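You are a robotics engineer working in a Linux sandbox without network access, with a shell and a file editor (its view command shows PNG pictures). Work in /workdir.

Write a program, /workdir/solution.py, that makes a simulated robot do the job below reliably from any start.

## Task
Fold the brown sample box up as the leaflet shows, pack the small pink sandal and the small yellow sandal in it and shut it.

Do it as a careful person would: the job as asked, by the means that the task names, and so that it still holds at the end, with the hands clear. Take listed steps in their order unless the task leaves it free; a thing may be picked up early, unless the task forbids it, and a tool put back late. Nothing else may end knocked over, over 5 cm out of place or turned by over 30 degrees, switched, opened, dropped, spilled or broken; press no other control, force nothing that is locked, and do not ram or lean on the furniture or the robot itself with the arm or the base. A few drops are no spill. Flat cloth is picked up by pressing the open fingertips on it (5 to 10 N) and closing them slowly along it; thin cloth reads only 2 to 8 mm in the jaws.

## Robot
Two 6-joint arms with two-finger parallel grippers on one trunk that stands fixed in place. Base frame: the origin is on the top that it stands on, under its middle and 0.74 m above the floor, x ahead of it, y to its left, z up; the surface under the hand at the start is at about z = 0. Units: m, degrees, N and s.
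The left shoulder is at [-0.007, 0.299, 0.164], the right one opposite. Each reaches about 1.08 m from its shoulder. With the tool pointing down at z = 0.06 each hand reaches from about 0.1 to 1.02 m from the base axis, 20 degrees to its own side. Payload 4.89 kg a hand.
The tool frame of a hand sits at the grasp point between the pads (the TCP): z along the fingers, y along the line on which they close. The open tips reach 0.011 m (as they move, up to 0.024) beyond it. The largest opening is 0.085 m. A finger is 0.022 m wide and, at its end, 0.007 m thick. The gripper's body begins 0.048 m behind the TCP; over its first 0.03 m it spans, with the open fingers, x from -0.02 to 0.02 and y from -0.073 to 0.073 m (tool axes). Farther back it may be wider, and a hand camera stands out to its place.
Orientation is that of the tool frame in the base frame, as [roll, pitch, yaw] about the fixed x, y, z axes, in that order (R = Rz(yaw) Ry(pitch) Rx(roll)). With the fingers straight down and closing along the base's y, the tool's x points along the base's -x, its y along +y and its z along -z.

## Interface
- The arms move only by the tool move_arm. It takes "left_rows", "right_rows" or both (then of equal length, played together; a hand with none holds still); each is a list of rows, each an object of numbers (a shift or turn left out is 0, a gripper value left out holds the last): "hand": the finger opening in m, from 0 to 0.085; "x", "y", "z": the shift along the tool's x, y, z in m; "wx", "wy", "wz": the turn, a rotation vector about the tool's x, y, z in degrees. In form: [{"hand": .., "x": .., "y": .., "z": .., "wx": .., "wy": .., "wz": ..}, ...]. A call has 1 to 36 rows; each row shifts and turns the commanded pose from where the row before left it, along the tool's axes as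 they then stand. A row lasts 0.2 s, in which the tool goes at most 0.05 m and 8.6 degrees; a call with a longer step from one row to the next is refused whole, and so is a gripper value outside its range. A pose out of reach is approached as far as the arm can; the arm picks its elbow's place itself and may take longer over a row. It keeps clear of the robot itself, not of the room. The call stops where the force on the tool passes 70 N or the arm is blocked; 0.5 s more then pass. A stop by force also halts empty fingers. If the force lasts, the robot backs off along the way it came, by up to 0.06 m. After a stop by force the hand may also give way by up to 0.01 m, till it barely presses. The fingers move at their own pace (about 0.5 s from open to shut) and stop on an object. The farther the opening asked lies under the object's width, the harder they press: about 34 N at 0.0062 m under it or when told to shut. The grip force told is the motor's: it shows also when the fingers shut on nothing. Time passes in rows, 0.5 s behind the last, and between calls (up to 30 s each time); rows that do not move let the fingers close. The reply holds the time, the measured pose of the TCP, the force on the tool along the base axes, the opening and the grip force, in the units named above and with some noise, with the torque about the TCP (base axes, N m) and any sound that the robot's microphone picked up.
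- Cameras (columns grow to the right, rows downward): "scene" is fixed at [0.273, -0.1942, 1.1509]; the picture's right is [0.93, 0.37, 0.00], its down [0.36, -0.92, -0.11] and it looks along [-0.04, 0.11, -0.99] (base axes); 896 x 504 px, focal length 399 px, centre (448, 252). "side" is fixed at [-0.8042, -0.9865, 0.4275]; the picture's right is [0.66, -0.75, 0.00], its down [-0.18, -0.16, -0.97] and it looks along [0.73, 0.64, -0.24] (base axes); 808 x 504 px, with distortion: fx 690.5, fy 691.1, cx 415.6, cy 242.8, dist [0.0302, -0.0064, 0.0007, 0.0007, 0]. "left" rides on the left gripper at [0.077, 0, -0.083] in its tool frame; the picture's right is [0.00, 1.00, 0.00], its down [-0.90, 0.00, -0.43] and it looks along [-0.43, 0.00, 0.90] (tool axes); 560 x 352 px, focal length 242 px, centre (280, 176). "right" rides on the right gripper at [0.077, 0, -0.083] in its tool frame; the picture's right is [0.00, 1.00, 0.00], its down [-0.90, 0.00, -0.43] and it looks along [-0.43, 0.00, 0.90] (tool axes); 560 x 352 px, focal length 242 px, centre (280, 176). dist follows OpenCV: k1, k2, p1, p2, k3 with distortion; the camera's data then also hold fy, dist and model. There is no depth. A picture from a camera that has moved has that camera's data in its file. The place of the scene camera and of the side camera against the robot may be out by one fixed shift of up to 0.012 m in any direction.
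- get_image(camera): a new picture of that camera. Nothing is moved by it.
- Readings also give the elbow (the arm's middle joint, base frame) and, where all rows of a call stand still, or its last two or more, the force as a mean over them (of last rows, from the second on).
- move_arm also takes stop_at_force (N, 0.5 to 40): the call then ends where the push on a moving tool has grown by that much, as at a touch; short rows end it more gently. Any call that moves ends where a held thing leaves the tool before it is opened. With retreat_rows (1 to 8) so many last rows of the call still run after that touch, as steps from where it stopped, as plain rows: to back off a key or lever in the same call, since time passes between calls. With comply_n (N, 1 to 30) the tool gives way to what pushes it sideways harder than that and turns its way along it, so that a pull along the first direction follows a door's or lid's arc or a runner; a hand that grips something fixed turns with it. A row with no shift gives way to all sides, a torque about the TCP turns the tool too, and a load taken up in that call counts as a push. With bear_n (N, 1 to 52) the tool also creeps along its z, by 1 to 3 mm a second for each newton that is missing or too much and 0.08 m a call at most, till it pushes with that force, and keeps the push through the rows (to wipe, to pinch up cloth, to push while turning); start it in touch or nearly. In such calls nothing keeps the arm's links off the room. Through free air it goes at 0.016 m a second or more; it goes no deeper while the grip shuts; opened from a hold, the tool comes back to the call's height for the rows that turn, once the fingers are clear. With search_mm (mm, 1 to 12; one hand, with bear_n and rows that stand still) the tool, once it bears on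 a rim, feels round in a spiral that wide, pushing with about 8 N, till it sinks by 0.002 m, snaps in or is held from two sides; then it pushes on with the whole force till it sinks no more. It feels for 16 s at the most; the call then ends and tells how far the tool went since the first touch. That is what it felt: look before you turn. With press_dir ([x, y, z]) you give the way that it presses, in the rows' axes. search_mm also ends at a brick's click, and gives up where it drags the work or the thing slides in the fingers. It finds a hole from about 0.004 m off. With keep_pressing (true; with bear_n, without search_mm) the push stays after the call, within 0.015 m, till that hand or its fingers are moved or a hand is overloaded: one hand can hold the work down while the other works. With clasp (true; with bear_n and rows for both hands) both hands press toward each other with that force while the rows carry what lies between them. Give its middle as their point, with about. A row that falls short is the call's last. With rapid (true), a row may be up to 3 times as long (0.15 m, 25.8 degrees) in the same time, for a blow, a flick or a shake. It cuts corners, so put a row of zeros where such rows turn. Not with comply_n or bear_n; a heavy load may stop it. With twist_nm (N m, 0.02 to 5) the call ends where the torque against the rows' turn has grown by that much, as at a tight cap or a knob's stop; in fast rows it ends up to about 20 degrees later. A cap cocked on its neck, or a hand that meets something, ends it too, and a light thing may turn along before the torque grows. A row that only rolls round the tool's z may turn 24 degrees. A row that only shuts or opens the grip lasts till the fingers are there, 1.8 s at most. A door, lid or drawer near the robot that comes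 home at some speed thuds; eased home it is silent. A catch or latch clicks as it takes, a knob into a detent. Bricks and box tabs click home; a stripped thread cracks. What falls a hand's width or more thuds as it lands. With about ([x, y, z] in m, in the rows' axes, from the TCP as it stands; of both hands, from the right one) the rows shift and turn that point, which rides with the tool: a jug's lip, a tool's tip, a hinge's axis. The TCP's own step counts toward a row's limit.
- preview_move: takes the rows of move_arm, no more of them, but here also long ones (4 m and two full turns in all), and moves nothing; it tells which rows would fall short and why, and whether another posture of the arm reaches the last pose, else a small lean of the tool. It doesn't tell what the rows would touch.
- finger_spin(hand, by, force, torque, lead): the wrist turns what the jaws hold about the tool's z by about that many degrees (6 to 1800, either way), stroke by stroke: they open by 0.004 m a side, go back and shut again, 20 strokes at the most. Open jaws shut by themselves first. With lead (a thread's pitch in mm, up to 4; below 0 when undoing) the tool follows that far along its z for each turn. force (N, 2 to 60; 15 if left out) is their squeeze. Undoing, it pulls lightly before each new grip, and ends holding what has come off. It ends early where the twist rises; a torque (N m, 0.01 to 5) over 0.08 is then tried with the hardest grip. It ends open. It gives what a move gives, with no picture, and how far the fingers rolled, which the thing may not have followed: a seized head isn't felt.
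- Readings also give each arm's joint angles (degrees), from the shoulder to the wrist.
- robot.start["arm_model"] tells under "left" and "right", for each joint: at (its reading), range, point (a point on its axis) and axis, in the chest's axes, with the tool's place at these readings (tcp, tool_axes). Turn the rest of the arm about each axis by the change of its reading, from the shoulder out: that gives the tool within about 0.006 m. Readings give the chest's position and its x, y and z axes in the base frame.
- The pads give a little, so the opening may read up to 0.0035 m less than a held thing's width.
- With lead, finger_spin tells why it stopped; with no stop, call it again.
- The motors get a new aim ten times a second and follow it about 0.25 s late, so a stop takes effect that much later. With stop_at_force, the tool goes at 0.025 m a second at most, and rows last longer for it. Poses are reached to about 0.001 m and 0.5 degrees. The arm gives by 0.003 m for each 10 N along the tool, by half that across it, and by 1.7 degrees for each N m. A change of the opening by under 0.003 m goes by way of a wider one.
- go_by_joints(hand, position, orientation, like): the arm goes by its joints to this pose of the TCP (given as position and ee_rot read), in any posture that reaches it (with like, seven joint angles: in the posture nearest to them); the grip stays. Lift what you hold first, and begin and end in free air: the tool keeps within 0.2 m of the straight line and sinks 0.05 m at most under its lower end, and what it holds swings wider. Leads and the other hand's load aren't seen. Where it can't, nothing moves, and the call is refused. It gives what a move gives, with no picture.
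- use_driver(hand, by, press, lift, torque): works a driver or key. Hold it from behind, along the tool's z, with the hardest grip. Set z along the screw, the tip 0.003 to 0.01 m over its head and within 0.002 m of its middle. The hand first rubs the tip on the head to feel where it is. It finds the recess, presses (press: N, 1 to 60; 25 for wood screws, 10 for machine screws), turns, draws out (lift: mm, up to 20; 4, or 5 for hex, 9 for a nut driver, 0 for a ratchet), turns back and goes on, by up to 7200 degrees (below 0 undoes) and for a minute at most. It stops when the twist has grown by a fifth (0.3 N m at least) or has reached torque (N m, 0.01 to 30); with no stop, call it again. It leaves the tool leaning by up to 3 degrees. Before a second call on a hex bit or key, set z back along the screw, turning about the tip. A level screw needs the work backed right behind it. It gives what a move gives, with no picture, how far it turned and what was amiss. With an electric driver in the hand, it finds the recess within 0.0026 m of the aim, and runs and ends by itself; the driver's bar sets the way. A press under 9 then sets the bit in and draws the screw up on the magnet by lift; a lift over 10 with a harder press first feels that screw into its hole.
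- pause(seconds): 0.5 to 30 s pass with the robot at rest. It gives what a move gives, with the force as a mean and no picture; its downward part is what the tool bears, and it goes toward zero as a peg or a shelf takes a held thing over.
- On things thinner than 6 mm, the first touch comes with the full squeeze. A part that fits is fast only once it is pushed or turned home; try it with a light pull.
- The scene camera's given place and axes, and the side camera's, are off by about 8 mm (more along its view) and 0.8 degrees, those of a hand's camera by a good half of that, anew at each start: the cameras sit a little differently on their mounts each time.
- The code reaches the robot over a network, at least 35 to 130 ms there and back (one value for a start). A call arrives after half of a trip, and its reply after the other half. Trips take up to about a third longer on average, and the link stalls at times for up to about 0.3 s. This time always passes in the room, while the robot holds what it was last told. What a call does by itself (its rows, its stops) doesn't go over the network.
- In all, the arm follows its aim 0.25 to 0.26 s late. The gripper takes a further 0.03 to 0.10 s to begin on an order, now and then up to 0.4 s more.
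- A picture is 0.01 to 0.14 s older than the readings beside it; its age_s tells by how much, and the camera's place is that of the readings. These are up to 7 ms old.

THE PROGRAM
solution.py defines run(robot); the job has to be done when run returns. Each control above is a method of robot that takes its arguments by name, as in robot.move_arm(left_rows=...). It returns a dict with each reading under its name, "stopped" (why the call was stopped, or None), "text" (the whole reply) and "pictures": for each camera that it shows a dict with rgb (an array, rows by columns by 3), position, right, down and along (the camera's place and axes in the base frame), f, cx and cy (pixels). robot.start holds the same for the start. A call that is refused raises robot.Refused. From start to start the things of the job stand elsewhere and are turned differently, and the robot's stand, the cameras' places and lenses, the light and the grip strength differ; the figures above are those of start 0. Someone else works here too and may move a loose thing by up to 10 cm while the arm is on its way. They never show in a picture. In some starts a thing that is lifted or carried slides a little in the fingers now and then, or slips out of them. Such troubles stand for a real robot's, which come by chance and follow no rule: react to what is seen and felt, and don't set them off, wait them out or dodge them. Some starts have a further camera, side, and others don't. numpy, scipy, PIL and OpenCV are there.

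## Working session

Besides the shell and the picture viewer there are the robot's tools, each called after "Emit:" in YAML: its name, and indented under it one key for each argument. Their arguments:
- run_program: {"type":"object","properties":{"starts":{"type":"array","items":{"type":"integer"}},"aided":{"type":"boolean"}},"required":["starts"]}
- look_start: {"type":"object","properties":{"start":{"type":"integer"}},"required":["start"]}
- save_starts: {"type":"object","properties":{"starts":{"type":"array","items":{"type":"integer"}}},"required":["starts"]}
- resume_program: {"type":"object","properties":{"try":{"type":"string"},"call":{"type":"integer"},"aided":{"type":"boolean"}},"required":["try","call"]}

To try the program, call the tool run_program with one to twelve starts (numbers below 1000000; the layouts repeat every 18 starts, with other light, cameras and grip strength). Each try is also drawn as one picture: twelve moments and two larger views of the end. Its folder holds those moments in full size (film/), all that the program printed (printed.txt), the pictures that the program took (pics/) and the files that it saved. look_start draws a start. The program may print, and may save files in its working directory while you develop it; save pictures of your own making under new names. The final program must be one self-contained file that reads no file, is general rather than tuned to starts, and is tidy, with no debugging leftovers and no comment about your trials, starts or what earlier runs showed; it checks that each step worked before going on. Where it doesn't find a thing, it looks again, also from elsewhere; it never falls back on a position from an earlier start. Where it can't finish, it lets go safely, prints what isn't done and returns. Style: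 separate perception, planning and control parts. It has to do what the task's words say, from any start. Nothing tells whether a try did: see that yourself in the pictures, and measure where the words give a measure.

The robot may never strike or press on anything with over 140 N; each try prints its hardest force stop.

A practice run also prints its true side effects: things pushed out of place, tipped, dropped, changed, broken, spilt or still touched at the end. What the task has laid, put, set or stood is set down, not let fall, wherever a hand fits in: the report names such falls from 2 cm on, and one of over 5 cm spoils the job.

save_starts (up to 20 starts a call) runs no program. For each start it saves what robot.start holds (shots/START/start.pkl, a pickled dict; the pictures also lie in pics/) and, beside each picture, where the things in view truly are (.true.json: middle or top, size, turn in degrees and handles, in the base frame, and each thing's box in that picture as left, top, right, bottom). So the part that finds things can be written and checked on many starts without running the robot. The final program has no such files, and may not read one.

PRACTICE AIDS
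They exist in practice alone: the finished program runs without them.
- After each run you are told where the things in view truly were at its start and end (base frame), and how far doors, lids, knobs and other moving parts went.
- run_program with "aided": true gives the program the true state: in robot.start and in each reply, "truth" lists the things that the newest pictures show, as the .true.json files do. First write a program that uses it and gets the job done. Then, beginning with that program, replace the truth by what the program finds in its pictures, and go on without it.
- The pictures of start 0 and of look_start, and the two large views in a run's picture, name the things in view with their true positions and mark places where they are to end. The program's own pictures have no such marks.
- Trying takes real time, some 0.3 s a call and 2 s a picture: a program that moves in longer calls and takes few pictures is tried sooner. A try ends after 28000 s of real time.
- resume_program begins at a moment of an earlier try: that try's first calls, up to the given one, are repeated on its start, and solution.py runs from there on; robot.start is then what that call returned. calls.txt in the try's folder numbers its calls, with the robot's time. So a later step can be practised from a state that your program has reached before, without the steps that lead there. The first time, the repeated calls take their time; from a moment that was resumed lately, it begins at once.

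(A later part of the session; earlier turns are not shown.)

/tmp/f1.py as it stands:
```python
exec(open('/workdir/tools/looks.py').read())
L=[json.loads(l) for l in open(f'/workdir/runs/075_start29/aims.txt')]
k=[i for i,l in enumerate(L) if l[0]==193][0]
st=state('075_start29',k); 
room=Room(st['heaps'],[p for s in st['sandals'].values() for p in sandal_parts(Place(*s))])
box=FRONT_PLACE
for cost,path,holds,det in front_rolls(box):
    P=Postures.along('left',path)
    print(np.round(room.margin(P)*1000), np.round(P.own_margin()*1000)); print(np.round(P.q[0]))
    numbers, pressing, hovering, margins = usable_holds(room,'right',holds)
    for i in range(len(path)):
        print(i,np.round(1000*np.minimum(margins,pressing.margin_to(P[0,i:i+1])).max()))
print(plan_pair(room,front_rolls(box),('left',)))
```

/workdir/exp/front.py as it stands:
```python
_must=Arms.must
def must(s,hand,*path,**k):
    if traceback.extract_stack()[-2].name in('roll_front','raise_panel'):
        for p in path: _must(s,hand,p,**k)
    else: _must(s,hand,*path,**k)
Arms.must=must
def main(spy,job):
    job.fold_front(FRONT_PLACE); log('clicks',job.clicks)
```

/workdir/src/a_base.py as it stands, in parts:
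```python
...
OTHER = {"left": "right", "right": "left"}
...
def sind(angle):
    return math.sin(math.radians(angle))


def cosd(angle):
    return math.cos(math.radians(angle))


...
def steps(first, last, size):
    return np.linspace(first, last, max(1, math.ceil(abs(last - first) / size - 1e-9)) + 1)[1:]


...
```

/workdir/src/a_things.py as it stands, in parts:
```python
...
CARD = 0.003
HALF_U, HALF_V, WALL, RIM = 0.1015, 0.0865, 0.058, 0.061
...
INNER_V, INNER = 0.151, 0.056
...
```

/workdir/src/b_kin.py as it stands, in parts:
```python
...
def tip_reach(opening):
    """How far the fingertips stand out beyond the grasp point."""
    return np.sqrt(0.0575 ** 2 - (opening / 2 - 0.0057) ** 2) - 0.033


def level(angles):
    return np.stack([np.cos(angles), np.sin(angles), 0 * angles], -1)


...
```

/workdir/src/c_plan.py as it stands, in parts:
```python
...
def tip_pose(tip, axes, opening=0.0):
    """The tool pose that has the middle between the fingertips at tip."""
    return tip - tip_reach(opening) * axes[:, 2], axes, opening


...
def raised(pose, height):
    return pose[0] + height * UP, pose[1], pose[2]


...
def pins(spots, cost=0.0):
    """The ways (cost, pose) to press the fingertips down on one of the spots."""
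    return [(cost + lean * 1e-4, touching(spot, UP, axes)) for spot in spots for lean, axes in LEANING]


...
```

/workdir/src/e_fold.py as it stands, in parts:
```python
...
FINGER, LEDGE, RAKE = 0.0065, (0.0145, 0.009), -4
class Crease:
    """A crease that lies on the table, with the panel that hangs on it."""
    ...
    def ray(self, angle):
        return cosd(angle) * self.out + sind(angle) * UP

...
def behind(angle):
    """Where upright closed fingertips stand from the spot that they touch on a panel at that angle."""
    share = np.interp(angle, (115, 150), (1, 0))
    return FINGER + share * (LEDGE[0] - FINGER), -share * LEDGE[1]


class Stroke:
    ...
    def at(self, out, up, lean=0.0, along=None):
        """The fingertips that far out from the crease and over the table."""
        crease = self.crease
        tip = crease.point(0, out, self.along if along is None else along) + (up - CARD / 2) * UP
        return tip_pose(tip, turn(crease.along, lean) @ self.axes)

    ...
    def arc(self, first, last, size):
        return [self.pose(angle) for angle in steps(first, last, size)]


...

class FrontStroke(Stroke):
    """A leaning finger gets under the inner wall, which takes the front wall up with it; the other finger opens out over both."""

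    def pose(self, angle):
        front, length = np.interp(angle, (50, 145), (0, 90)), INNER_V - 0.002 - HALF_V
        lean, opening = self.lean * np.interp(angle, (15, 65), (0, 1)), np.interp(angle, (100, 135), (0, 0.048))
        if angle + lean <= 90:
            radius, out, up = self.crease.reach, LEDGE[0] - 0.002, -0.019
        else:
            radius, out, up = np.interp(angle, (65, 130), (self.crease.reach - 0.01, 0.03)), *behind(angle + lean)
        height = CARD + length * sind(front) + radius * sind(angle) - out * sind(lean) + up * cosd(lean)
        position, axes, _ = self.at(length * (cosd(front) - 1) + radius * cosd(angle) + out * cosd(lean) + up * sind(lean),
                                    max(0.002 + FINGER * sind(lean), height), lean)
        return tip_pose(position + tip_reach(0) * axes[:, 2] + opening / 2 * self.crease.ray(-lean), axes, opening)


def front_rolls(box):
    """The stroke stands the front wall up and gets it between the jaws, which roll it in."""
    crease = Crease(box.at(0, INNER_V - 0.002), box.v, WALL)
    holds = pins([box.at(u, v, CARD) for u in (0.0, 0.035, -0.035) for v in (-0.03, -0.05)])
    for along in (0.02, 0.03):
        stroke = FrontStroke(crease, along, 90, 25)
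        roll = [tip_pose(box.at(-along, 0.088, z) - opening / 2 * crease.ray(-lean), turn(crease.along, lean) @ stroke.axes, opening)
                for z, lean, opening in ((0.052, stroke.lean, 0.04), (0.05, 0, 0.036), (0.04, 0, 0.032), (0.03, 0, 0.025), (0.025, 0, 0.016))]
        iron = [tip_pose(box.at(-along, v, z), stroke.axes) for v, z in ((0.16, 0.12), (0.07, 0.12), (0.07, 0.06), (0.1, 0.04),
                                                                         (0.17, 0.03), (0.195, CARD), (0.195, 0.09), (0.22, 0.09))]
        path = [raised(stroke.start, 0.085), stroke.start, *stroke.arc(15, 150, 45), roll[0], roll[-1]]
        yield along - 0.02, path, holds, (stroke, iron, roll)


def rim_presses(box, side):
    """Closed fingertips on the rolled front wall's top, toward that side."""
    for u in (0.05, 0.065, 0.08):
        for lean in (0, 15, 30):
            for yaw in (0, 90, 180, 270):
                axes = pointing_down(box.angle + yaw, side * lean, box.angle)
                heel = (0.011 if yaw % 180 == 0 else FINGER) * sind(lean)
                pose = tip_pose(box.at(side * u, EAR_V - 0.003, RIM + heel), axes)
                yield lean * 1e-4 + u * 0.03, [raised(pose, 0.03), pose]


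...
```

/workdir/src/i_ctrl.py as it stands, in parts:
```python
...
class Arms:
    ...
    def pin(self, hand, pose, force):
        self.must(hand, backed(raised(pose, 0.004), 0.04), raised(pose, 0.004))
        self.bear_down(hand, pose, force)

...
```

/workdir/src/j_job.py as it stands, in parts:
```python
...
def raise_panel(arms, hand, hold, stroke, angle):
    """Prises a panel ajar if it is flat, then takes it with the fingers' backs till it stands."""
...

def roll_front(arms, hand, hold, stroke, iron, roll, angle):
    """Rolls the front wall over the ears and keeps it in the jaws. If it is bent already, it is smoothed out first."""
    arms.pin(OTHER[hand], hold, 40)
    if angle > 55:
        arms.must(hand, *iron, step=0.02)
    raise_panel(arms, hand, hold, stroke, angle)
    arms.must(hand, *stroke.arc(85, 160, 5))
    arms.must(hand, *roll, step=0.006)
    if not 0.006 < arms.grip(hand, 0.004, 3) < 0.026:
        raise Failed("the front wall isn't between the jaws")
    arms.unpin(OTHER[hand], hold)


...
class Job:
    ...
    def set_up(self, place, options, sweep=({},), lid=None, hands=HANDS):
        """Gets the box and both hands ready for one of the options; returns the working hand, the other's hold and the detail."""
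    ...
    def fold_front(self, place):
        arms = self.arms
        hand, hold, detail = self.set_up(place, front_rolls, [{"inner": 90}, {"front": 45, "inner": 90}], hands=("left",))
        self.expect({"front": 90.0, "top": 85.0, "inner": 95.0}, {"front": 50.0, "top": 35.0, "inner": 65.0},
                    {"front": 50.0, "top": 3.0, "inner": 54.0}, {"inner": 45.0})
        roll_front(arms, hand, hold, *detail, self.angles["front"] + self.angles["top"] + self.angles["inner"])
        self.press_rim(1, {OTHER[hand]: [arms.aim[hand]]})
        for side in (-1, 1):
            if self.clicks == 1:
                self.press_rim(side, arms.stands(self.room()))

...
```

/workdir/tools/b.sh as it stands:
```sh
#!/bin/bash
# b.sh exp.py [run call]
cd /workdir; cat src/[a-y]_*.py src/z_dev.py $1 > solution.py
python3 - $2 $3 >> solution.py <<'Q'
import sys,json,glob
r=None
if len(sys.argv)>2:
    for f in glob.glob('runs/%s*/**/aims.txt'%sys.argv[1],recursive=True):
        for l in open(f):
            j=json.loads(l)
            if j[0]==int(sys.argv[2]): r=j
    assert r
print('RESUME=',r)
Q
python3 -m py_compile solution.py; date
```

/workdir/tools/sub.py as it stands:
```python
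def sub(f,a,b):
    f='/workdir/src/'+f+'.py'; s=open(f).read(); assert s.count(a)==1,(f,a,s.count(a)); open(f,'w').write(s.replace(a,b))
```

```bash
cd /workdir; cat runs/081*/log.txt | cut -c1-200 | tail -n +15
```

```text
 #208 raise_panel l 3 [-20 220  29] F [-0.1  0.4  0.6] w0.0 [1 0] 0   
 #209 raise_panel l 14 [-19 160  87] F [1.  2.7 1.4] w0.0 [1 0] 0  fw=29 iw=44 wt=17 
 #210 roll_front l 1 [-19 153  91] F [0 3 1] w0.0 [1 0] 0  fw=33 iw=45 wt=18 
 #211 roll_front l 1 [-20 146  95] F [2 4 0] w0.0 [1 0] 1  fw=38 iw=46 
 #212 roll_front l 1 [-20 139  98] F [1 2 1] w0.0 [1 0] 1  fw=43 iw=44 
 #213 roll_front l 1 [-20 135 100] F [1 2 3] w5.6 [2 0] 1  fw=48 iw=45 
 #214 roll_front l 1 [-20 131 101] F [0 3 3] w13.4 [2 0] 1  fw=54 iw=44 
 #215 roll_front l 1 [-19 126 101] F [0 3 3] w20.4 [2 0] 1  fw=59 wt=17 
 #216 roll_front l 1 [-19 122 100] F [-1  2  4] w27.8 [2 0] 1  fw=64 wt=18 
 #217 roll_front l 1 [-20 118 100] F [0 2 3] w34.2 [2 0] 1  fw=70 iw=41 wt=16 
 #218 roll_front l 1 [-19 116  97] F [-2  2  3] w41.8 [2 0] 1  fw=75 iw=40 wt=15 
 #219 roll_front l 1 [-18 111  93] F [-1  1  3] w48.7 [2 0] 1  fw=82 iw=37 lfe=89 wt=14 
 #220 roll_front l 1 [-19 105  91] F [0 1 3] w48.7 [2 0] 1  fw=87 
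 #221 roll_front l 1 [-19  98  89] F [0 2 3] w48.7 [2 0] 1  fw=90 iw=38 lfe=90 rfe=90 wt=16 
 #222 roll_front l 1 [-19  97  88] F [-1  2  3] w48.7 [2 0] 1  iw=40 
 #223 roll_front l 1 [-19  96  86] F [-1  3  4] w48.7 [2 0] 1  iw=43 wt=18 
 #224 roll_front l 1 [-19  93  85] F [ 2  3 10] w49.8 [2 0] 1  iw=44 wt=19 
 #225 roll_front l 3 [-19  79  86] F [ 2  4 15] w44.6 [2 0] 1  iw=48 wt=18 
 #226 roll_front l 4 [-19  73  80] F [-2 21 24] w40.5 [2 0] 1  fw=91 iw=46 lfe=104 ls=86 rfe=106 rs=86 wt=16 
 #227 roll_front l 2 [-19  72  80] F [ 0 19 43] w39.8 [2 0] 1  iw=53 lfe=103 rfe=105 wt=10 
 #228 roll_front l 2 [-19  77  61] F [ 3 14 13] w34.8 [2 0] 1  iw=77 lfe=102 rfe=104 wt=18 
 #229 roll_front l 2 [-19  78  57] F [-3  2 20] w34.8 [2 0] 1  fw=90 iw=82 lfe=90 rfe=90 
 #230 roll_front l 4 [-19  78  56] F [-1  3 18] w34.8 [2 0] 1  iw=84 
EXC Failed("the front wall isn't between the jaws") [('run', 1993), ('main', 2003), ('fold_front', 1775), ('roll_front', 1489)]
END #230 t441 13:57:46 fw=90 iw=84 lbe=94 lfe=90 ls=86 rbe=93 rfe=90 rs=86 wt=18
```

```bash
cd /workdir; cat > /tmp/s.py <<'E'
exec(open('/workdir/tools/sub.py').read())
s=open('/workdir/src/e_fold.py').read()
a=s.index('class FrontStroke'); b=s.index('def rim_presses')
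s=s[:a]+'''class FrontStroke(Stroke):
    """Leaning fingertips get under the inner wall, so that it takes the front wall up with it; then they lay it level."""

    def pose(self, angle):
        front, length = np.interp(angle, (50, 145), (0, 90)), INNER_V - 0.002 - HALF_V
        lean, reach = self.lean * np.interp(angle, (15, 65, 145, 170), (0, 1, 1, 0)), self.crease.reach
        if angle + lean <= 90:
            radius, out, up = reach, LEDGE[0] - 0.002, -0.019
        else:
            radius, out, up = np.interp(angle, (65, 130, 145, 176), (reach - 0.01, 0.031, 0.033, 0.04)), *behind(angle + lean)
        height = CARD + length * sind(front) + radius * sind(angle) - out * sind(lean) + up * cosd(lean)
        return self.at(length * (cosd(front) - 1) + radius * cosd(angle) + out * cosd(lean) + up * sind(lean),
                       max(0.002 + FINGER * sind(lean), height), lean)


def front_rolls(box):
    """After the stroke one finger holds the inner wall down, the other gets behind the front wall, and the jaws roll it in."""
    crease = Crease(box.at(0, INNER_V - 0.002), box.v, WALL)
    holds = pins([box.at(u, v, CARD) for u in (0.0, 0.035, -0.035) for v in (-0.03, -0.05)])
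    for along in (0.02, 0.03):
        stroke = FrontStroke(crease, along, 90, 25)
        roll = [tip_pose(box.at(-along, (inner + outer) / 2, z), stroke.axes, outer - inner) for inner, outer, z in (
            (0.052, 0.08, 0.068), (0.052, 0.115, 0.068), (0.052, 0.115, 0.054), (0.052, 0.09, 0.05),
            (0.056, 0.088, 0.04), (0.063, 0.088, 0.03), (0.072, 0.088, 0.025))]
        iron = [tip_pose(box.at(-along, v, z), stroke.axes) for v, z in (
            (0.16, 0.12), (0.07, 0.12), (0.07, 0.06), (0.1, 0.04), (0.17, 0.03), (0.195, CARD), (0.195, 0.09), (0.22, 0.09))]
        path = [raised(stroke.start, 0.085), stroke.start, *stroke.arc(15, 176, 45), roll[2], roll[-1]]
        yield along - 0.02, path, holds, (stroke, iron, roll)


'''+s[b:]
open('/workdir/src/e_fold.py','w').write(s)
sub('j_job','stroke.arc(85, 160, 5)','stroke.arc(85, 176, 5)')
E
python3 /tmp/s.py; python3 /tmp/f1.py | grep -v '^[0-9] '| tail -1; tools/b.sh exp/front.py 075_start29 193
```

```text
(np.float64(0.015368441806363993), ('left', 0, np.int64(350)))
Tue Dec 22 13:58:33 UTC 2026
```

Emit:
resume_program:
  try: "075_start29"
  call: 193
  aided: true

```text
start 29: the program ran to its end; ended at 467 s after 66 calls; force stops 0; side effects: none; picture: runs/082_start29/film.png
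truly, at the start (base frame, m): brown sample box middle [0.179, -0.223, 0.002], turned -166.0 degrees; small pink sandal middle [0.042, 0.202, 0.015], turned -178.0 degrees; brown sample box inside top [0.18, -0.225, 0.003], turned -166.0 degrees; small yellow sandal middle [0.196, 0.082, 0.015], turned 2.0 degrees; grey t-shirt middle [0.43, -0.019, 0.047]; folded teal t-shirt middle [0.467, -0.724, 0.029], turned -89.0 degrees; brown sample box left front ear middle [0.28, -0.083, 0.002], turned to -0.0 degrees (shut 90.0, open 0.0); folded teal t-shirt middle [0.484, -0.719, 0.009], turned -91.0 degrees; brown sample box left side middle [0.306, -0.192, 0.002], turned to 0.0 degrees (shut 90.0, open 0.0); box leaflet middle [0.596, -0.331, 0.133], turned -88.0 degrees; brown sample box left lid wing middle [0.35, -0.418, 0.002], turned to 0.0 degrees (shut 90.0, open 0.0); brown sample box front wall middle [0.152, -0.111, 0.002], turned to -0.0 degrees (shut 90.0, open 0.0); brown sample box wall top middle [0.144, -0.079, 0.002], turned to -0.0 degrees (shut 90.0, open 0.0); brown sample box inner wall middle [0.137, -0.048, 0.002], turned to -0.0 degrees (shut 90.0, open 0.0); bent shank middle [0.257, 0.212, 0.035], turned 0.0 degrees; brown sample box left back ear middle [0.333, -0.302, 0.002], turned to 0.0 degrees (shut 90.0, open 0.0)
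truly, at the end (base frame, m): brown sample box middle [0.161, -0.131, 0.002], turned 177.0 degrees; small pink sandal middle [0.042, 0.202, 0.015], turned -178.0 degrees; brown sample box inside top [0.161, -0.132, 0.003], turned 177.0 degrees; small yellow sandal middle [0.163, 0.151, 0.015], turned 180.0 degrees; brown sample box wall top middle [0.165, -0.047, 0.06], turned to 81.3 degrees (shut 90.0, open 0.0); brown sample box left front ear middle [0.238, -0.051, 0.031], turned to 89.6 degrees (shut 90.0, open 0.0); brown sample box inner wall middle [0.165, -0.051, 0.032], turned to 97.9 degrees (shut 90.0, open 0.0); brown sample box front wall middle [0.165, -0.044, 0.031], turned to 89.6 degrees (shut 90.0, open 0.0); brown sample box right front ear middle [0.093, -0.043, 0.031], turned to 89.6 degrees (shut 90.0, open 0.0); brown sample box left side middle [0.263, -0.136, 0.031], turned to 88.9 degrees (shut 90.0, open 0.0); brown sample box right side middle [0.059, -0.125, 0.031], turned to 88.9 degrees (shut 90.0, open 0.0); brown sample box left back ear middle [0.229, -0.216, 0.031], turned to 93.7 degrees (shut 90.0, open 0.0); grey t-shirt middle [0.43, -0.019, 0.047]; brown sample box right back ear middle [0.084, -0.208, 0.031], turned to 93.1 degrees (shut 90.0, open 0.0); brown sample box back wall middle [0.154, -0.246, 0.002], turned to -0.2 degrees (shut 90.0, open 0.0); bent shank middle [0.257, 0.212, 0.035], turned 0.0 degrees
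truly, parts that move: brown sample box left front ear turns from 90 (shut) to 0 (open) degrees: -0 at the start, -0 to 90.2 on the way, 89.6 at the end; brown sample box left side turns from 90 (shut) to 0 (open) degrees: 0 at the start, 0 to 88.9 on the way, 88.9 at the end; brown sample box left lid wing turns from 90 (shut) to 0 (open) degrees: 0 at the start, 0 to 0.2 on the way, 0.2 at the end; brown sample box front wall turns from 90 (shut) to 0 (open) degrees: -0 at the start, -0.1 to 90.5 on the way, 89.6 at the end; brown sample box wall top turns from 90 (shut) to 0 (open) degrees: -0 at the start, -0.3 to 81.9 on the way, 81.3 at the end; brown sample box inner wall turns from 90 (shut) to 0 (open) degrees: -0 at the start, -0 to 132.1 on the way, 97.9 at the end; brown sample box left back ear turns from 90 (shut) to 0 (open) degrees: 0 at the start, 0 to 93.7 on the way, 93.7 at the end; brown sample box right back ear turns from 90 (shut) to 0 (open) degrees: 93.2 at the start, 93.1 to 93.2 on the way, 93.1 at the end
```

```bash
cd /workdir; cat runs/082*/log.txt | cut -c1-200 | tail -n +15
```

```text
 #208 raise_panel l 3 [-20 219  28] F [ 0.3 -0.9 -0.3] w0.0 [0 0] 0   
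 #209 raise_panel l 14 [-19 160  87] F [-0.3  2.9  0.4] w0.0 [0 0] 0  fw=29 iw=50 wt=12 
 #210 roll_front l 1 [-19 154  90] F [1 3 0] w0.0 [0 0] 1  fw=32 iw=52 wt=13 
 #211 roll_front l 1 [-20 146  94] F [1 3 2] w0.0 [0 0] 1  fw=37 iw=53 
 #212 roll_front l 1 [-19 140  98] F [-1  2  0] w0.0 [0 0] 1  fw=42 
 #213 roll_front l 1 [-19 132 100] F [-1  2  3] w0.0 [0 0] 1  fw=47 
 #214 roll_front l 1 [-20 125 104] F [1 2 1] w0.0 [0 0] 1  fw=52 iw=51 
 #215 roll_front l 1 [-19 117 105] F [0 3 3] w0.0 [0 0] 1  fw=58 iw=52 
 #216 roll_front l 1 [-19 110 106] F [-2  2  3] w0.0 [1 0] 1  fw=63 iw=51 
 #217 roll_front l 1 [-19 104 107] F [2 2 2] w0.0 [1 0] 1  fw=68 iw=50 wt=12 
 #218 roll_front l 1 [-19  99 107] F [-1  2  3] w0.0 [1 0] 1  fw=71 
 #219 roll_front l 1 [-18  91 107] F [-2  2  4] w0.0 [1 0] 1  fw=76 
 #220 roll_front l 1 [-19  85 106] F [1 1 3] w0.0 [1 0] 1  fw=81 lfe=89 
 #221 roll_front l 1 [-19  77 104] F [-1  1  3] w0.0 [1 0] 1  fw=87 iw=48 
 #222 roll_front l 1 [-18  73 104] F [1 1 4] w0.0 [1 0] 1  fw=90 iw=47 lfe=90 rfe=90 wt=11 
 #223 roll_front l 1 [-18  68 103] F [1 1 2] w0.0 [1 0] 1  iw=50 wt=13 
 #224 roll_front l 1 [-19  63 101] F [2 2 2] w0.0 [1 0] 1  iw=54 wt=15 
 #225 roll_front l 1 [-19  59 100] F [1 2 4] w0.0 [1 0] 1  iw=57 wt=16 
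 #226 roll_front l 1 [-19  56  98] F [0 1 3] w0.0 [1 0] 1  iw=61 
 #227 roll_front l 1 [-19  53  96] F [0 1 3] w0.0 [1 0] 1  iw=65 wt=17 
 #228 roll_front l 1 [-19  50  92] F [1 2 4] w0.0 [1 0] 1  iw=70 
 #229 roll_front l 3 [-19  64  92] F [-1 -1  3] w28.1 [1 0] 1  fw=81 iw=81 lfe=89 rfe=89 wt=16 
 #230 roll_front l 4 [-19  81  86] F [ 1 -1  2] w63.0 [1 0] 1  fw=78 iw=86 wt=14 
 #231 roll_front l 3 [-19  81  72] F [0 0 3] w63.0 [1 0] 1  fw=80 iw=101 
 #232 roll_front l 3 [-19  69  73] F [-1  3  4] w38.8 [1 0] 1  fw=90 iw=102 lfe=90 rfe=90 wt=13 
 #233 roll_front l 2 [-18  71  69] F [1 0 3] w34.8 [ 1 -1] 1  iw=113 wt=12  stopped in row 2 (left hand): the held thing left the tool; the commanded pose is now the measured one
 #234 roll_front r 1 [ 35 -27  28] F [-6 -2 55] w0.2 [ 1 -1] 1  fw=89 wt=13 
 #235 roll_front l 1 [-19  72  65] F [ 2 -1  4] w32.2 [ 1 -1] 1  iw=118 
 #236 roll_front l 2 [-19  75  60] F [0 3 3] w26.6 [1 0] 1  fw=90 iw=131 wt=12  stopped in row 2 (left hand): the held thing left the tool; the commanded pose is now the measured one
 #237 roll_front r 1 [ 35 -27  28] F [-1 -3 46] w0.2 [1 0] 1   
 #238 roll_front l 1 [-20  75  57] F [0 0 0] w26.2 [1 0] 1  iw=132 wt=14  stopped in row 1 (left hand): the held thing left the tool; the commanded pose is now the measured one
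 #239 roll_front r 1 [ 35 -27  28] F [ 0 -3 46] w0.2 [1 0] 1   
 #240 roll_front l 1 [-20  75  57] F [0 2 7] w26.2 [1 0] 1   
 #241 roll_front l 2 [-20  78  55] F [ 1 -4 11] w20.9 [1 0] 1  iw=131 ls=88 rs=88 wt=24 
 #242 roll_front l 4 [-20  81  54] F [-2  6 10] w13.6 [1 0] 1  iw=126 wt=44 
 #243 unpin r 4 [ 47 -41 108] F [0 0 0] w0.2 [ 2 -3] 1  iw=121 wt=58 
 #244 reach r 33 [ 92  78 115] F [1 0 0] w0.2 [ 2 -3] 1  iw=120 wt=59 shirt=430,-20 
 #245 press_tabs r 1 [93 81 88] F [ 0  1 -1] w0.2 [ 2 -3] 1   
 #246 press_tabs r 2 [93 81 85] F [ 0  1 14] w0.2 [ 2 -3] 1   
 #247 press_tabs r 1 [93 81 85] F [-2 -1 20] w0.2 [ 2 -3] 1  wt=60 
 #248 press_tabs r 1 [93 82 85] F [-6 -3 31] w0.2 [ 2 -3] 1   
 #249 press_tabs r 1 [93 82 85] F [-8 -3 39] w0.2 [ 2 -3] 1 1 bw=-1 iw=119 
 #250 press_tabs r 1 [93 82 84] F [-8 -4 49] w0.2 [ 3 -3] 1 1 iw=118 wt=61 
 #251 press_tabs r 1 [94 82 84] F [-12  -6  56] w0.2 [ 3 -3] 1 1 iw=110 wt=70 
 #252 press_tabs r 1 [94 82 82] F [-10  -6  63] w0.2 [ 3 -3] 1 1 iw=99 ls=89 rs=89 wt=82  heard: click, click
 #253 press_tabs r 1 [94 83 83] F [-3 -6 12] w0.2 [ 3 -3] 1 1 iw=98 
 #254 press_rim l 4 [-20  80  50] F [0 0 0] w35.5 [ 4 -3] 1 1 bw=-2 wt=81 
 #255 press_rim l 4 [-20  82 129] F [1 0 0] w35.5 [ 4 -3] 1 1  
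 #256 press_rim r 2 [ 93  79 116] F [0 0 0] w0.2 [ 4 -3] 1   
FIT #259 t467 (161,-132,-3.0) [0.1 -0.8 1.4] 246 0 [0.3 0.3 0.1]  fw=88/90 wt=85/81 iw=95/98 ls=90/89 lfe=92/90 lbe=96/94 rs=88/89 rfe=90/90 rbe=88/93 1.7s
clicks 2
END #259 t467 13:59:44 fw=90 iw=98 lbe=94 lfe=90 ls=89 rbe=93 rfe=90 rs=89 wt=81 shirt=430,-20
```

```bash
cd /workdir; cat > /tmp/s.py <<'E'
exec(open('/workdir/tools/sub.py').read())
sub('e_fold','''(0.052, 0.08, 0.068), (0.052, 0.115, 0.068), (0.052, 0.115, 0.054), (0.052, 0.09, 0.05),''','''*((0.052, outer, 0.068) for outer in steps(0.052, 0.122, 0.01)), (0.052, 0.122, 0.054), (0.052, 0.09, 0.05),''')
E
python3 /tmp/s.py; sed -i 's/45), roll\[2\], roll\[-1\]\]/45), roll[-5], roll[-1]]/' src/e_fold.py; python3 /tmp/f1.py | grep -v '^[0-9] '| tail -1; tools/b.sh exp/front.py 075_start29 219
```

```text
(np.float64(0.015368441806363993), ('left', 0, np.int64(350)))
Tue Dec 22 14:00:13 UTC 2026
```

Emit:
resume_program:
  try: "075_start29"
  call: 219
  aided: true

```text
start 29: the program ran to its end; ended at 487 s after 51 calls; force stops 0; side effects: sample box is still touched; picture: runs/083_start29/film.png
truly, at the start (base frame, m): brown sample box middle [0.179, -0.223, 0.002], turned -166.0 degrees; small pink sandal middle [0.042, 0.202, 0.015], turned -178.0 degrees; brown sample box inside top [0.18, -0.225, 0.003], turned -166.0 degrees; small yellow sandal middle [0.196, 0.082, 0.015], turned 2.0 degrees; grey t-shirt middle [0.43, -0.019, 0.047]; folded teal t-shirt middle [0.467, -0.724, 0.029], turned -89.0 degrees; brown sample box left front ear middle [0.28, -0.083, 0.002], turned to -0.0 degrees (shut 90.0, open 0.0); folded teal t-shirt middle [0.484, -0.719, 0.009], turned -91.0 degrees; brown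 sample box left side middle [0.306, -0.192, 0.002], turned to 0.0 degrees (shut 90.0, open 0.0); box leaflet middle [0.596, -0.331, 0.133], turned -88.0 degrees; brown sample box left lid wing middle [0.35, -0.418, 0.002], turned to 0.0 degrees (shut 90.0, open 0.0); brown sample box front wall middle [0.152, -0.111, 0.002], turned to -0.0 degrees (shut 90.0, open 0.0); brown sample box wall top middle [0.144, -0.079, 0.002], turned to -0.0 degrees (shut 90.0, open 0.0); brown sample box inner wall middle [0.137, -0.048, 0.002], turned to -0.0 degrees (shut 90.0, open 0.0); bent shank middle [0.257, 0.212, 0.035], turned 0.0 degrees; brown sample box left back ear middle [0.333, -0.302, 0.002], turned to 0.0 degrees (shut 90.0, open 0.0)
truly, at the end (base frame, m): brown sample box middle [0.161, -0.126, 0.001], turned 177.0 degrees; small pink sandal middle [0.042, 0.202, 0.015], turned -178.0 degrees; brown sample box inside top [0.16, -0.128, 0.003], turned 177.0 degrees; small yellow sandal middle [0.163, 0.151, 0.015], turned 180.0 degrees; brown sample box front wall middle [0.167, -0.013, 0.012], turned to 21.6 degrees (shut 90.0, open 0.0); brown sample box right front ear middle [0.088, -0.038, 0.036], turned to 89.2 degrees (shut 90.0, open 0.0); brown sample box left back ear middle [0.234, -0.212, 0.035], turned to 93.7 degrees (shut 90.0, open 0.0); brown sample box wall top middle [0.169, 0.017, 0.024], turned to 3.1 degrees (shut 90.0, open 0.0); brown sample box inner wall middle [0.169, 0.026, 0.054], turned to 53.3 degrees (shut 90.0, open 0.0); brown sample box left side middle [0.267, -0.133, 0.03], turned to 79.2 degrees (shut 90.0, open 0.0); brown sample box back wall middle [0.154, -0.242, 0.002], turned to 0.3 degrees (shut 90.0, open 0.0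); brown sample box left front ear middle [0.243, -0.047, 0.036], turned to 88.9 degrees (shut 90.0, open 0.0); brown sample box right side middle [0.054, -0.12, 0.03], turned to 79.2 degrees (shut 90.0, open 0.0); brown sample box right back ear middle [0.078, -0.203, 0.035], turned to 93.2 degrees (shut 90.0, open 0.0); brown sample box lid middle [0.147, -0.352, 0.002], turned to -0.3 degrees (shut 90.0, open 0.0); brown sample box left lid wing middle [0.267, -0.363, 0.002], turned to 0.2 degrees (shut 90.0, open 0.0)
truly, parts that move: brown sample box left front ear turns from 90 (shut) to 0 (open) degrees: -0 at the start, -0 to 89 on the way, 88.9 at the end; brown sample box left side turns from 90 (shut) to 0 (open) degrees: 0 at the start, 0 to 79.2 on the way, 79.2 at the end; brown sample box left lid wing turns from 90 (shut) to 0 (open) degrees: 0 at the start, 0 to 0.2 on the way, 0.2 at the end; brown sample box front wall turns from 90 (shut) to 0 (open) degrees: -0 at the start, -0 to 47.8 on the way, 21.6 at the end; brown sample box wall top turns from 90 (shut) to 0 (open) degrees: -0 at the start, -2.6 to 6.3 on the way, 3.1 at the end; brown sample box inner wall turns from 90 (shut) to 0 (open) degrees: -0 at the start, -0 to 88.1 on the way, 53.3 at the end; brown sample box left back ear turns from 90 (shut) to 0 (open) degrees: 0 at the start, 0 to 93.7 on the way, 93.7 at the end; brown sample box right front ear turns from 90 (shut) to 0 (open) degrees: 89.3 at the start, 89.2 to 89.3 on the way, 89.2 at the end
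```

```bash
cd /workdir; cat runs/083*/log.txt | cut -c1-130 | tail -n +13
```

```text
 #232 roll_front l 4 [-19 171  56] F [-1  0  0] w0.0 [2 0] 0  fw=1 iw=47 wt=-1 
 #233 roll_front l 2 [-20 195  30] F [0 0 0] w0.0 [2 0] 0  iw=6 wt=-3 
 #234 roll_front l 5 [-19 196 118] F [-1  0  0] w0.0 [2 0] 0  fw=12 iw=35 
 #235 roll_front l 2 [-19 219 116] F [0 0 0] w0.0 [2 0] 0   
 #236 raise_panel l 1 [-18 221 117] F [-0.3  0.5  0. ] w0.0 [2 0] 0   
 #237 raise_panel l 5 [-22 220  32] F [ 0.1  0.  -0.2] w0.0 [2 0] 0  fw=8 iw=39 wt=1 
 #238 raise_panel l 14 [-20 162  89] F [-0.3  0.1  0.1] w0.0 [2 0] 0  fw=29 iw=58 wt=3 
 #239 roll_front l 1 [-20 155  92] F [1 1 1] w0.0 [2 0] 0  fw=32 iw=61 
 #240 roll_front l 1 [-20 148  97] F [0 1 0] w0.0 [2 0] 0  fw=36 iw=63 wt=4 
 #241 roll_front l 1 [-20 141 100] F [0 1 1] w0.0 [2 0] 0  fw=38 iw=67 
 #242 roll_front l 1 [-20 134 104] F [0 1 1] w0.0 [2 0] 0  fw=41 
 #243 roll_front l 1 [-19 128 106] F [0 1 0] w0.0 [2 0] 0  fw=43 iw=70 wt=5 
 #244 roll_front l 1 [-19 120 107] F [0 1 0] w0.0 [2 0] 0  fw=46 iw=74 
 #245 roll_front l 1 [-19 113 109] F [0 1 0] w0.0 [2 0] 0  fw=47 iw=78 
 #246 roll_front l 1 [-19 106 110] F [0 0 1] w0.0 [2 0] 0  iw=82 wt=6 
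 #247 roll_front l 1 [-20 100 109] F [-2  1  1] w0.0 [2 0] 0  iw=86 
 #248 roll_front l 1 [-20  93 109] F [0 0 0] w0.0 [2 0] 0  fw=48 iw=88 
 #249 roll_front l 1 [-20  86 108] F [0 0 0] w0.0 [2 0] 0  fw=22 iw=54 wt=3 
 #250 roll_front l 1 [-20  79 106] F [1 0 0] w0.0 [2 0] 0  iw=53 
 #251 roll_front l 1 [-20  72 105] F [0 0 0] w0.0 [2 0] 0   
 #252 roll_front l 1 [-19  70 104] F [0 0 0] w0.0 [2 0] 0   
 #253 roll_front l 1 [-19  65 104] F [0 0 0] w0.0 [2 0] 0   
 #254 roll_front l 1 [-20  62 101] F [0 0 0] w0.0 [2 0] 0   
 #255 roll_front l 1 [-20  58 100] F [0 1 0] w0.0 [2 0] 0   
 #256 roll_front l 1 [-19  55  97] F [0 1 0] w0.0 [2 0] 0   
 #257 roll_front l 1 [-20  52  93] F [ 0 -1  0] w0.0 [2 0] 0   
 #258 roll_front l 1 [-20  56  94] F [0 0 1] w10.0 [2 0] 0   
 #259 roll_front l 1 [-21  61  93] F [0 0 0] w20.0 [2 0] 0   
 #260 roll_front l 1 [-21  67  92] F [ 0  0 -1] w30.0 [2 0] 0   
 #261 roll_front l 1 [-22  71  92] F [0 0 1] w39.7 [1 1] 0   
 #262 roll_front l 1 [-21  76  90] F [ 0 -1 -1] w50.0 [1 1] 0   
 #263 roll_front l 1 [-20  81  88] F [0 1 0] w60.2 [1 1] 0   
 #264 roll_front l 1 [-20  87  85] F [-1 -1  0] w70.1 [1 1] 0   
 #265 roll_front l 3 [-20  86  72] F [0 0 0] w70.1 [1 1] 0   
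 #266 roll_front l 3 [-20  70  75] F [-1  0 -1] w37.9 [1 1] 0   
 #267 roll_front l 2 [-20  72  66] F [1 0 1] w32.1 [1 1] 0   
 #268 roll_front l 2 [-20  76  56] F [ 1 -1 -1] w24.9 [1 1] 0   
 #269 roll_front l 2 [-20  80  51] F [ 1 -1 -1] w16.0 [2 1] 0   
 #270 roll_front l 4 [-20  80  51] F [0 0 0] w3.8 [2 1] 0   
EXC Failed("the front wall isn't between the jaws") [('run', 1993), ('main', 2003), ('fold_front', 1775), ('roll_front', 1489)]
END #270 t487 14:00:57 fw=22 iw=53 lbe=94 lfe=89 ls=79 rbe=93 rfe=89 rs=79 wt=3
```

```bash
cd /workdir; cat > /tmp/s.py <<'E'
exec(open('/workdir/tools/sub.py').read())
s=open('/workdir/src/e_fold.py').read()
a=s.index('def front_rolls'); b=s.index('def rim_presses')
s=s[:a].rstrip('\n')+'''

    def jaws(self, *stations):
        """The poses for stations (out, up, opening, lean) of the inner fingertip, with out counted from the box's middle."""
        poses = [(self.at(out - INNER_V + 0.002, up, lean), opening, lean) for out, up, opening, lean in stations]
        return [tip_pose(position + tip_reach(0) * axes[:, 2] + opening / 2 * self.crease.ray(-lean), axes, opening)
                for (position, axes, _), opening, lean in poses]

    def catch(self):
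        """One finger holds the inner wall down while the other gets behind the front wall."""
        return self.jaws(*((0.052, 0.068, opening, 0) for opening in steps(0, 0.07, 0.01)), (0.052, 0.054, 0.07, 0))

    def catch_limp(self):
        """An inner wall that was folded before is smoothed out; it is too limp to lift the front wall far, so the jaws open early."""
        return self.jaws(*((out, up, 0, 0) for out, up in (
            (0.16, 0.12), (0.07, 0.12), (0.07, 0.06), (0.1, 0.04), (0.17, 0.03), (0.195, CARD), (0.195, 0.09), (0.22, 0.09),
            (0.22, 0.006), (0.163, 0.031))), (0.15, 0.042, 0, 10), (0.125, 0.064, 0.02, 20), (0.099, 0.075, 0.04, 20), (0.051, 0.069, 0.04, 20))

    def roll(self):
        return self.jaws((0.052, 0.05, 0.038, 0), (0.056, 0.04, 0.032, 0), (0.063, 0.03, 0.025, 0), (0.072, 0.025, 0.016, 0))


def front_strokes(box):
    holds = pins([box.at(u, v, CARD) for u in (0.0, 0.035, -0.035) for v in (-0.03, -0.05)])
    for along in (0.02, 0.03):
        stroke = FrontStroke(Crease(box.at(0, INNER_V - 0.002), box.v, WALL), along, 90, 25)
        yield along - 0.02, [raised(stroke.start, 0.085), stroke.start, *stroke.arc(15, 176, 45), stroke.catch()[-1], stroke.roll()[-1]], holds, stroke


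'''+s[b:]
open('/workdir/src/e_fold.py','w').write(s)
sub('j_job','''def roll_front(arms, hand, hold, stroke, iron, roll, angle):
    """Rolls the front wall over the ears and keeps it in the jaws. If it is bent already, it is smoothed out first."""
    arms.pin(OTHER[hand], hold, 40)
    if angle > 55:
        arms.must(hand, *iron, step=0.02)
    raise_panel(arms, hand, hold, stroke, angle)
    arms.must(hand, *stroke.arc(85, 176, 5))
    arms.must(hand, *roll, step=0.006)
''','''def roll_front(arms, hand, hold, stroke, angle):
    """Rolls the front wall over the ears and keeps it in the jaws."""
    arms.pin(OTHER[hand], hold, 40)
    if angle > 70:
        arms.must(hand, *stroke.catch_limp(), step=0.014)
    else:
        raise_panel(arms, hand, hold, stroke, angle)
        arms.must(hand, *stroke.arc(85, 176, 5), *stroke.catch(), step=0.008)
    arms.must(hand, *stroke.roll(), step=0.006)
''')
sub('j_job','hand, hold, detail = self.set_up(place, front_rolls,','hand, hold, stroke = self.set_up(place, front_strokes,')
sub('j_job','roll_front(arms, hand, hold, *detail,','roll_front(arms, hand, hold, stroke,')
E
python3 /tmp/s.py; grep -l front_rolls tools/*.py; tools/b.sh exp/front.py 075_start29 219
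```

```text
tools/s13.py
tools/s14.py
tools/t2.py
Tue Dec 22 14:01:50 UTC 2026
```

Emit:
resume_program:
  try: "075_start29"
  call: 219
  aided: true

```text
start 29: the program ran to its end; ended at 467 s after 27 calls; force stops 0; side effects: sample box is still touched; sample box front is still touched; sample box inner is still touched; picture: runs/084_start29/film.png
truly, at the start (base frame, m): brown sample box middle [0.179, -0.223, 0.002], turned -166.0 degrees; small pink sandal middle [0.042, 0.202, 0.015], turned -178.0 degrees; brown sample box inside top [0.18, -0.225, 0.003], turned -166.0 degrees; small yellow sandal middle [0.196, 0.082, 0.015], turned 2.0 degrees; grey t-shirt middle [0.43, -0.019, 0.047]; folded teal t-shirt middle [0.467, -0.724, 0.029], turned -89.0 degrees; brown sample box left front ear middle [0.28, -0.083, 0.002], turned to -0.0 degrees (shut 90.0, open 0.0); folded teal t-shirt middle [0.484, -0.719, 0.009], turned -91.0 degrees; brown sample box left side middle [0.306, -0.192, 0.002], turned to 0.0 degrees (shut 90.0, open 0.0); box leaflet middle [0.596, -0.331, 0.133], turned -88.0 degrees; brown sample box left lid wing middle [0.35, -0.418, 0.002], turned to 0.0 degrees (shut 90.0, open 0.0); brown sample box front wall middle [0.152, -0.111, 0.002], turned to -0.0 degrees (shut 90.0, open 0.0); brown sample box wall top middle [0.144, -0.079, 0.002], turned to -0.0 degrees (shut 90.0, open 0.0); brown sample box inner wall middle [0.137, -0.048, 0.002], turned to -0.0 degrees (shut 90.0, open 0.0); bent shank middle [0.257, 0.212, 0.035], turned 0.0 degrees; brown sample box left back ear middle [0.333, -0.302, 0.002], turned to 0.0 degrees (shut 90.0, open 0.0)
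truly, at the end (base frame, m): brown sample box middle [0.16, -0.127, 0.001], turned 177.0 degrees; small pink sandal middle [0.042, 0.202, 0.015], turned -178.0 degrees; brown sample box inside top [0.16, -0.128, 0.003], turned 177.0 degrees; small yellow sandal middle [0.163, 0.151, 0.015], turned 180.0 degrees; brown sample box wall top middle [0.165, -0.041, 0.063], turned to 17.1 degrees (shut 90.0, open 0.0); brown sample box inner wall middle [0.164, -0.064, 0.047], turned to 114.0 degrees (shut 90.0, open 0.0); brown sample box front wall middle [0.165, -0.04, 0.031], turned to 89.6 degrees (shut 90.0, open 0.0); brown sample box right front ear middle [0.089, -0.039, 0.034], turned to 89.5 degrees (shut 90.0, open 0.0); brown sample box left back ear middle [0.231, -0.212, 0.034], turned to 93.7 degrees (shut 90.0, open 0.0); brown sample box left side middle [0.265, -0.133, 0.03], turned to 83.2 degrees (shut 90.0, open 0.0); brown sample box back wall middle [0.153, -0.242, 0.002], turned to 0.3 degrees (shut 90.0, open 0.0); brown sample box left front ear middle [0.241, -0.048, 0.034], turned to 89.5 degrees (shut 90.0, open 0.0); brown sample box right side middle [0.055, -0.121, 0.03], turned to 83.2 degrees (shut 90.0, open 0.0); brown sample box right back ear middle [0.08, -0.204, 0.034], turned to 93.2 degrees (shut 90.0, open 0.0); brown sample box lid middle [0.147, -0.353, 0.002], turned to -0.3 degrees (shut 90.0, open 0.0); brown sample box left lid wing middle [0.266, -0.363, 0.002], turned to 0.2 degrees (shut 90.0, open 0.0)
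truly, parts that move: brown sample box left front ear turns from 90 (shut) to 0 (open) degrees: -0 at the start, -0 to 109.4 on the way, 89.5 at the end; brown sample box left side turns from 90 (shut) to 0 (open) degrees: 0 at the start, 0 to 83.2 on the way, 83.2 at the end; brown sample box left lid wing turns from 90 (shut) to 0 (open) degrees: 0 at the start, 0 to 0.2 on the way, 0.2 at the end; brown sample box front wall turns from 90 (shut) to 0 (open) degrees: -0 at the start, -0 to 93.3 on the way, 89.6 at the end; brown sample box wall top turns from 90 (shut) to 0 (open) degrees: -0 at the start, -2.2 to 17.1 on the way, 17.1 at the end; brown sample box inner wall turns from 90 (shut) to 0 (open) degrees: -0 at the start, -0 to 114 on the way, 114 at the end; brown sample box left back ear turns from 90 (shut) to 0 (open) degrees: 0 at the start, 0 to 93.7 on the way, 93.7 at the end; brown sample box right front ear turns from 90 (shut) to 0 (open) degrees: 89.3 at the start, 89.2 to 109.5 on the way, 89.5 at the end
```

```bash
cd /workdir; cat runs/084*/log.txt | cut -c1-130 | tail -n +15
```

```text
 #234 roll_front l 7 [-18 196 117] F [ 0 -1  1] w0.0 [1 0] 0  fw=12 iw=34 
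 #235 roll_front l 2 [-18 220 115] F [-1 -1  0] w0.0 [1 0] 0   
 #236 roll_front l 6 [-19 219  32] F [0 1 0] w0.0 [1 0] 0  fw=11 iw=35 
 #237 roll_front l 5 [-21 162  57] F [0 0 1] w0.0 [1 0] 0  fw=17 iw=80 wt=5 
 #238 roll_front l 2 [-20 153  68] F [-1  1  0] w0.0 [1 0] 0  fw=29 iw=72 
 #239 roll_front l 2 [-20 142  86] F [0 1 0] w19.5 [1 0] 0  fw=47 
 #240 roll_front l 2 [-19 125  92] F [1 1 0] w39.7 [1 0] 0  fw=59 iw=78 wt=6 
 #241 roll_front l 4 [-18  77  87] F [-1  3  6] w40.2 [1 0] 0  fw=93 iw=71 lfe=109 rfe=110 
 #242 roll_front l 3 [-18  69  81] F [ 1  0 13] w39.0 [1 0] 0  fw=90 iw=98 lfe=90 rfe=90 wt=5 
 #243 roll_front l 2 [-18  71  77] F [-1  4 31] w35.0 [1 0] 0  iw=103 lfe=91 ls=80 rfe=91 rs=80 wt=8 
 #244 roll_front l 2 [-19  71  74] F [-4  3 48] w33.7 [1 0] 0  iw=108 lfe=90 ls=81 rfe=90 rs=81 
 #245 roll_front l 2 [-18  73  71] F [-7 -7 49] w32.3 [1 0] 0  iw=110 ls=82 rs=82 wt=11 
 #246 roll_front l 4 [-18  74  67] F [-6 -5 38] w30.0 [1 0] 0  iw=114 ls=83 rs=83 wt=17 
EXC Failed("the front wall isn't between the jaws") [('run', 2005), ('main', 2015), ('fold_front', 1787), ('roll_front', 1501)]
END #246 t467 14:02:22 fw=90 iw=114 lbe=94 lfe=90 ls=83 rbe=93 rfe=90 rs=83 wt=17
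```

```bash
cd /workdir; sed -i 's/arms.grip(hand, 0.004, 3) < 0.026/arms.grip(hand, 0.004, 3) < 0.034/' src/j_job.py; tools/b.sh exp/front.py 075_start29 219
```

```text
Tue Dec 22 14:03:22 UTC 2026
```

Emit:
resume_program:
  try: "075_start29"
  call: 219
  aided: true

```text
start 29: the program ran to its end; ended at 488 s after 44 calls; force stops 0; side effects: none; picture: runs/085_start29/film.png
truly, at the start (base frame, m): brown sample box middle [0.179, -0.223, 0.002], turned -166.0 degrees; small pink sandal middle [0.042, 0.202, 0.015], turned -178.0 degrees; brown sample box inside top [0.18, -0.225, 0.003], turned -166.0 degrees; small yellow sandal middle [0.196, 0.082, 0.015], turned 2.0 degrees; grey t-shirt middle [0.43, -0.019, 0.047]; folded teal t-shirt middle [0.467, -0.724, 0.029], turned -89.0 degrees; brown sample box left front ear middle [0.28, -0.083, 0.002], turned to -0.0 degrees (shut 90.0, open 0.0); folded teal t-shirt middle [0.484, -0.719, 0.009], turned -91.0 degrees; brown sample box left side middle [0.306, -0.192, 0.002], turned to 0.0 degrees (shut 90.0, open 0.0); box leaflet middle [0.596, -0.331, 0.133], turned -88.0 degrees; brown sample box left lid wing middle [0.35, -0.418, 0.002], turned to 0.0 degrees (shut 90.0, open 0.0); brown sample box front wall middle [0.152, -0.111, 0.002], turned to -0.0 degrees (shut 90.0, open 0.0); brown sample box wall top middle [0.144, -0.079, 0.002], turned to -0.0 degrees (shut 90.0, open 0.0); brown sample box inner wall middle [0.137, -0.048, 0.002], turned to -0.0 degrees (shut 90.0, open 0.0); bent shank middle [0.257, 0.212, 0.035], turned 0.0 degrees; brown sample box left back ear middle [0.333, -0.302, 0.002], turned to 0.0 degrees (shut 90.0, open 0.0)
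truly, at the end (base frame, m): brown sample box middle [0.16, -0.131, 0.002], turned 177.0 degrees; small pink sandal middle [0.042, 0.202, 0.015], turned -178.0 degrees; brown sample box inside top [0.16, -0.133, 0.003], turned 177.0 degrees; small yellow sandal middle [0.163, 0.151, 0.015], turned 180.0 degrees; brown sample box wall top middle [0.165, -0.048, 0.06], turned to 81.3 degrees (shut 90.0, open 0.0); brown sample box left front ear middle [0.237, -0.052, 0.031], turned to 89.6 degrees (shut 90.0, open 0.0); brown sample box inner wall middle [0.164, -0.052, 0.032], turned to 97.9 degrees (shut 90.0, open 0.0); brown sample box front wall middle [0.165, -0.045, 0.031], turned to 89.6 degrees (shut 90.0, open 0.0); brown sample box right front ear middle [0.092, -0.044, 0.031], turned to 89.6 degrees (shut 90.0, open 0.0); brown sample box left side middle [0.262, -0.137, 0.031], turned to 88.9 degrees (shut 90.0, open 0.0); brown sample box right side middle [0.058, -0.125, 0.031], turned to 88.9 degrees (shut 90.0, open 0.0); brown sample box left back ear middle [0.227, -0.217, 0.031], turned to 93.7 degrees (shut 90.0, open 0.0); brown sample box right back ear middle [0.082, -0.208, 0.031], turned to 93.1 degrees (shut 90.0, open 0.0); grey t-shirt middle [0.43, -0.019, 0.047]; brown sample box back wall middle [0.153, -0.247, 0.002], turned to 0.0 degrees (shut 90.0, open 0.0); bent shank middle [0.257, 0.212, 0.035], turned 0.0 degrees
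truly, parts that move: brown sample box left front ear turns from 90 (shut) to 0 (open) degrees: -0 at the start, -0 to 94 on the way, 89.6 at the end; brown sample box left side turns from 90 (shut) to 0 (open) degrees: 0 at the start, 0 to 88.9 on the way, 88.9 at the end; brown sample box left lid wing turns from 90 (shut) to 0 (open) degrees: 0 at the start, 0 to 0.2 on the way, 0.2 at the end; brown sample box front wall turns from 90 (shut) to 0 (open) degrees: -0 at the start, -0 to 91.1 on the way, 89.6 at the end; brown sample box wall top turns from 90 (shut) to 0 (open) degrees: -0 at the start, -2.6 to 82.4 on the way, 81.3 at the end; brown sample box inner wall turns from 90 (shut) to 0 (open) degrees: -0 at the start, -0 to 120.6 on the way, 97.9 at the end; brown sample box left back ear turns from 90 (shut) to 0 (open) degrees: 0 at the start, 0 to 93.7 on the way, 93.7 at the end; brown sample box right front ear turns from 90 (shut) to 0 (open) degrees: 89.3 at the start, 89.2 to 94 on the way, 89.6 at the end
```

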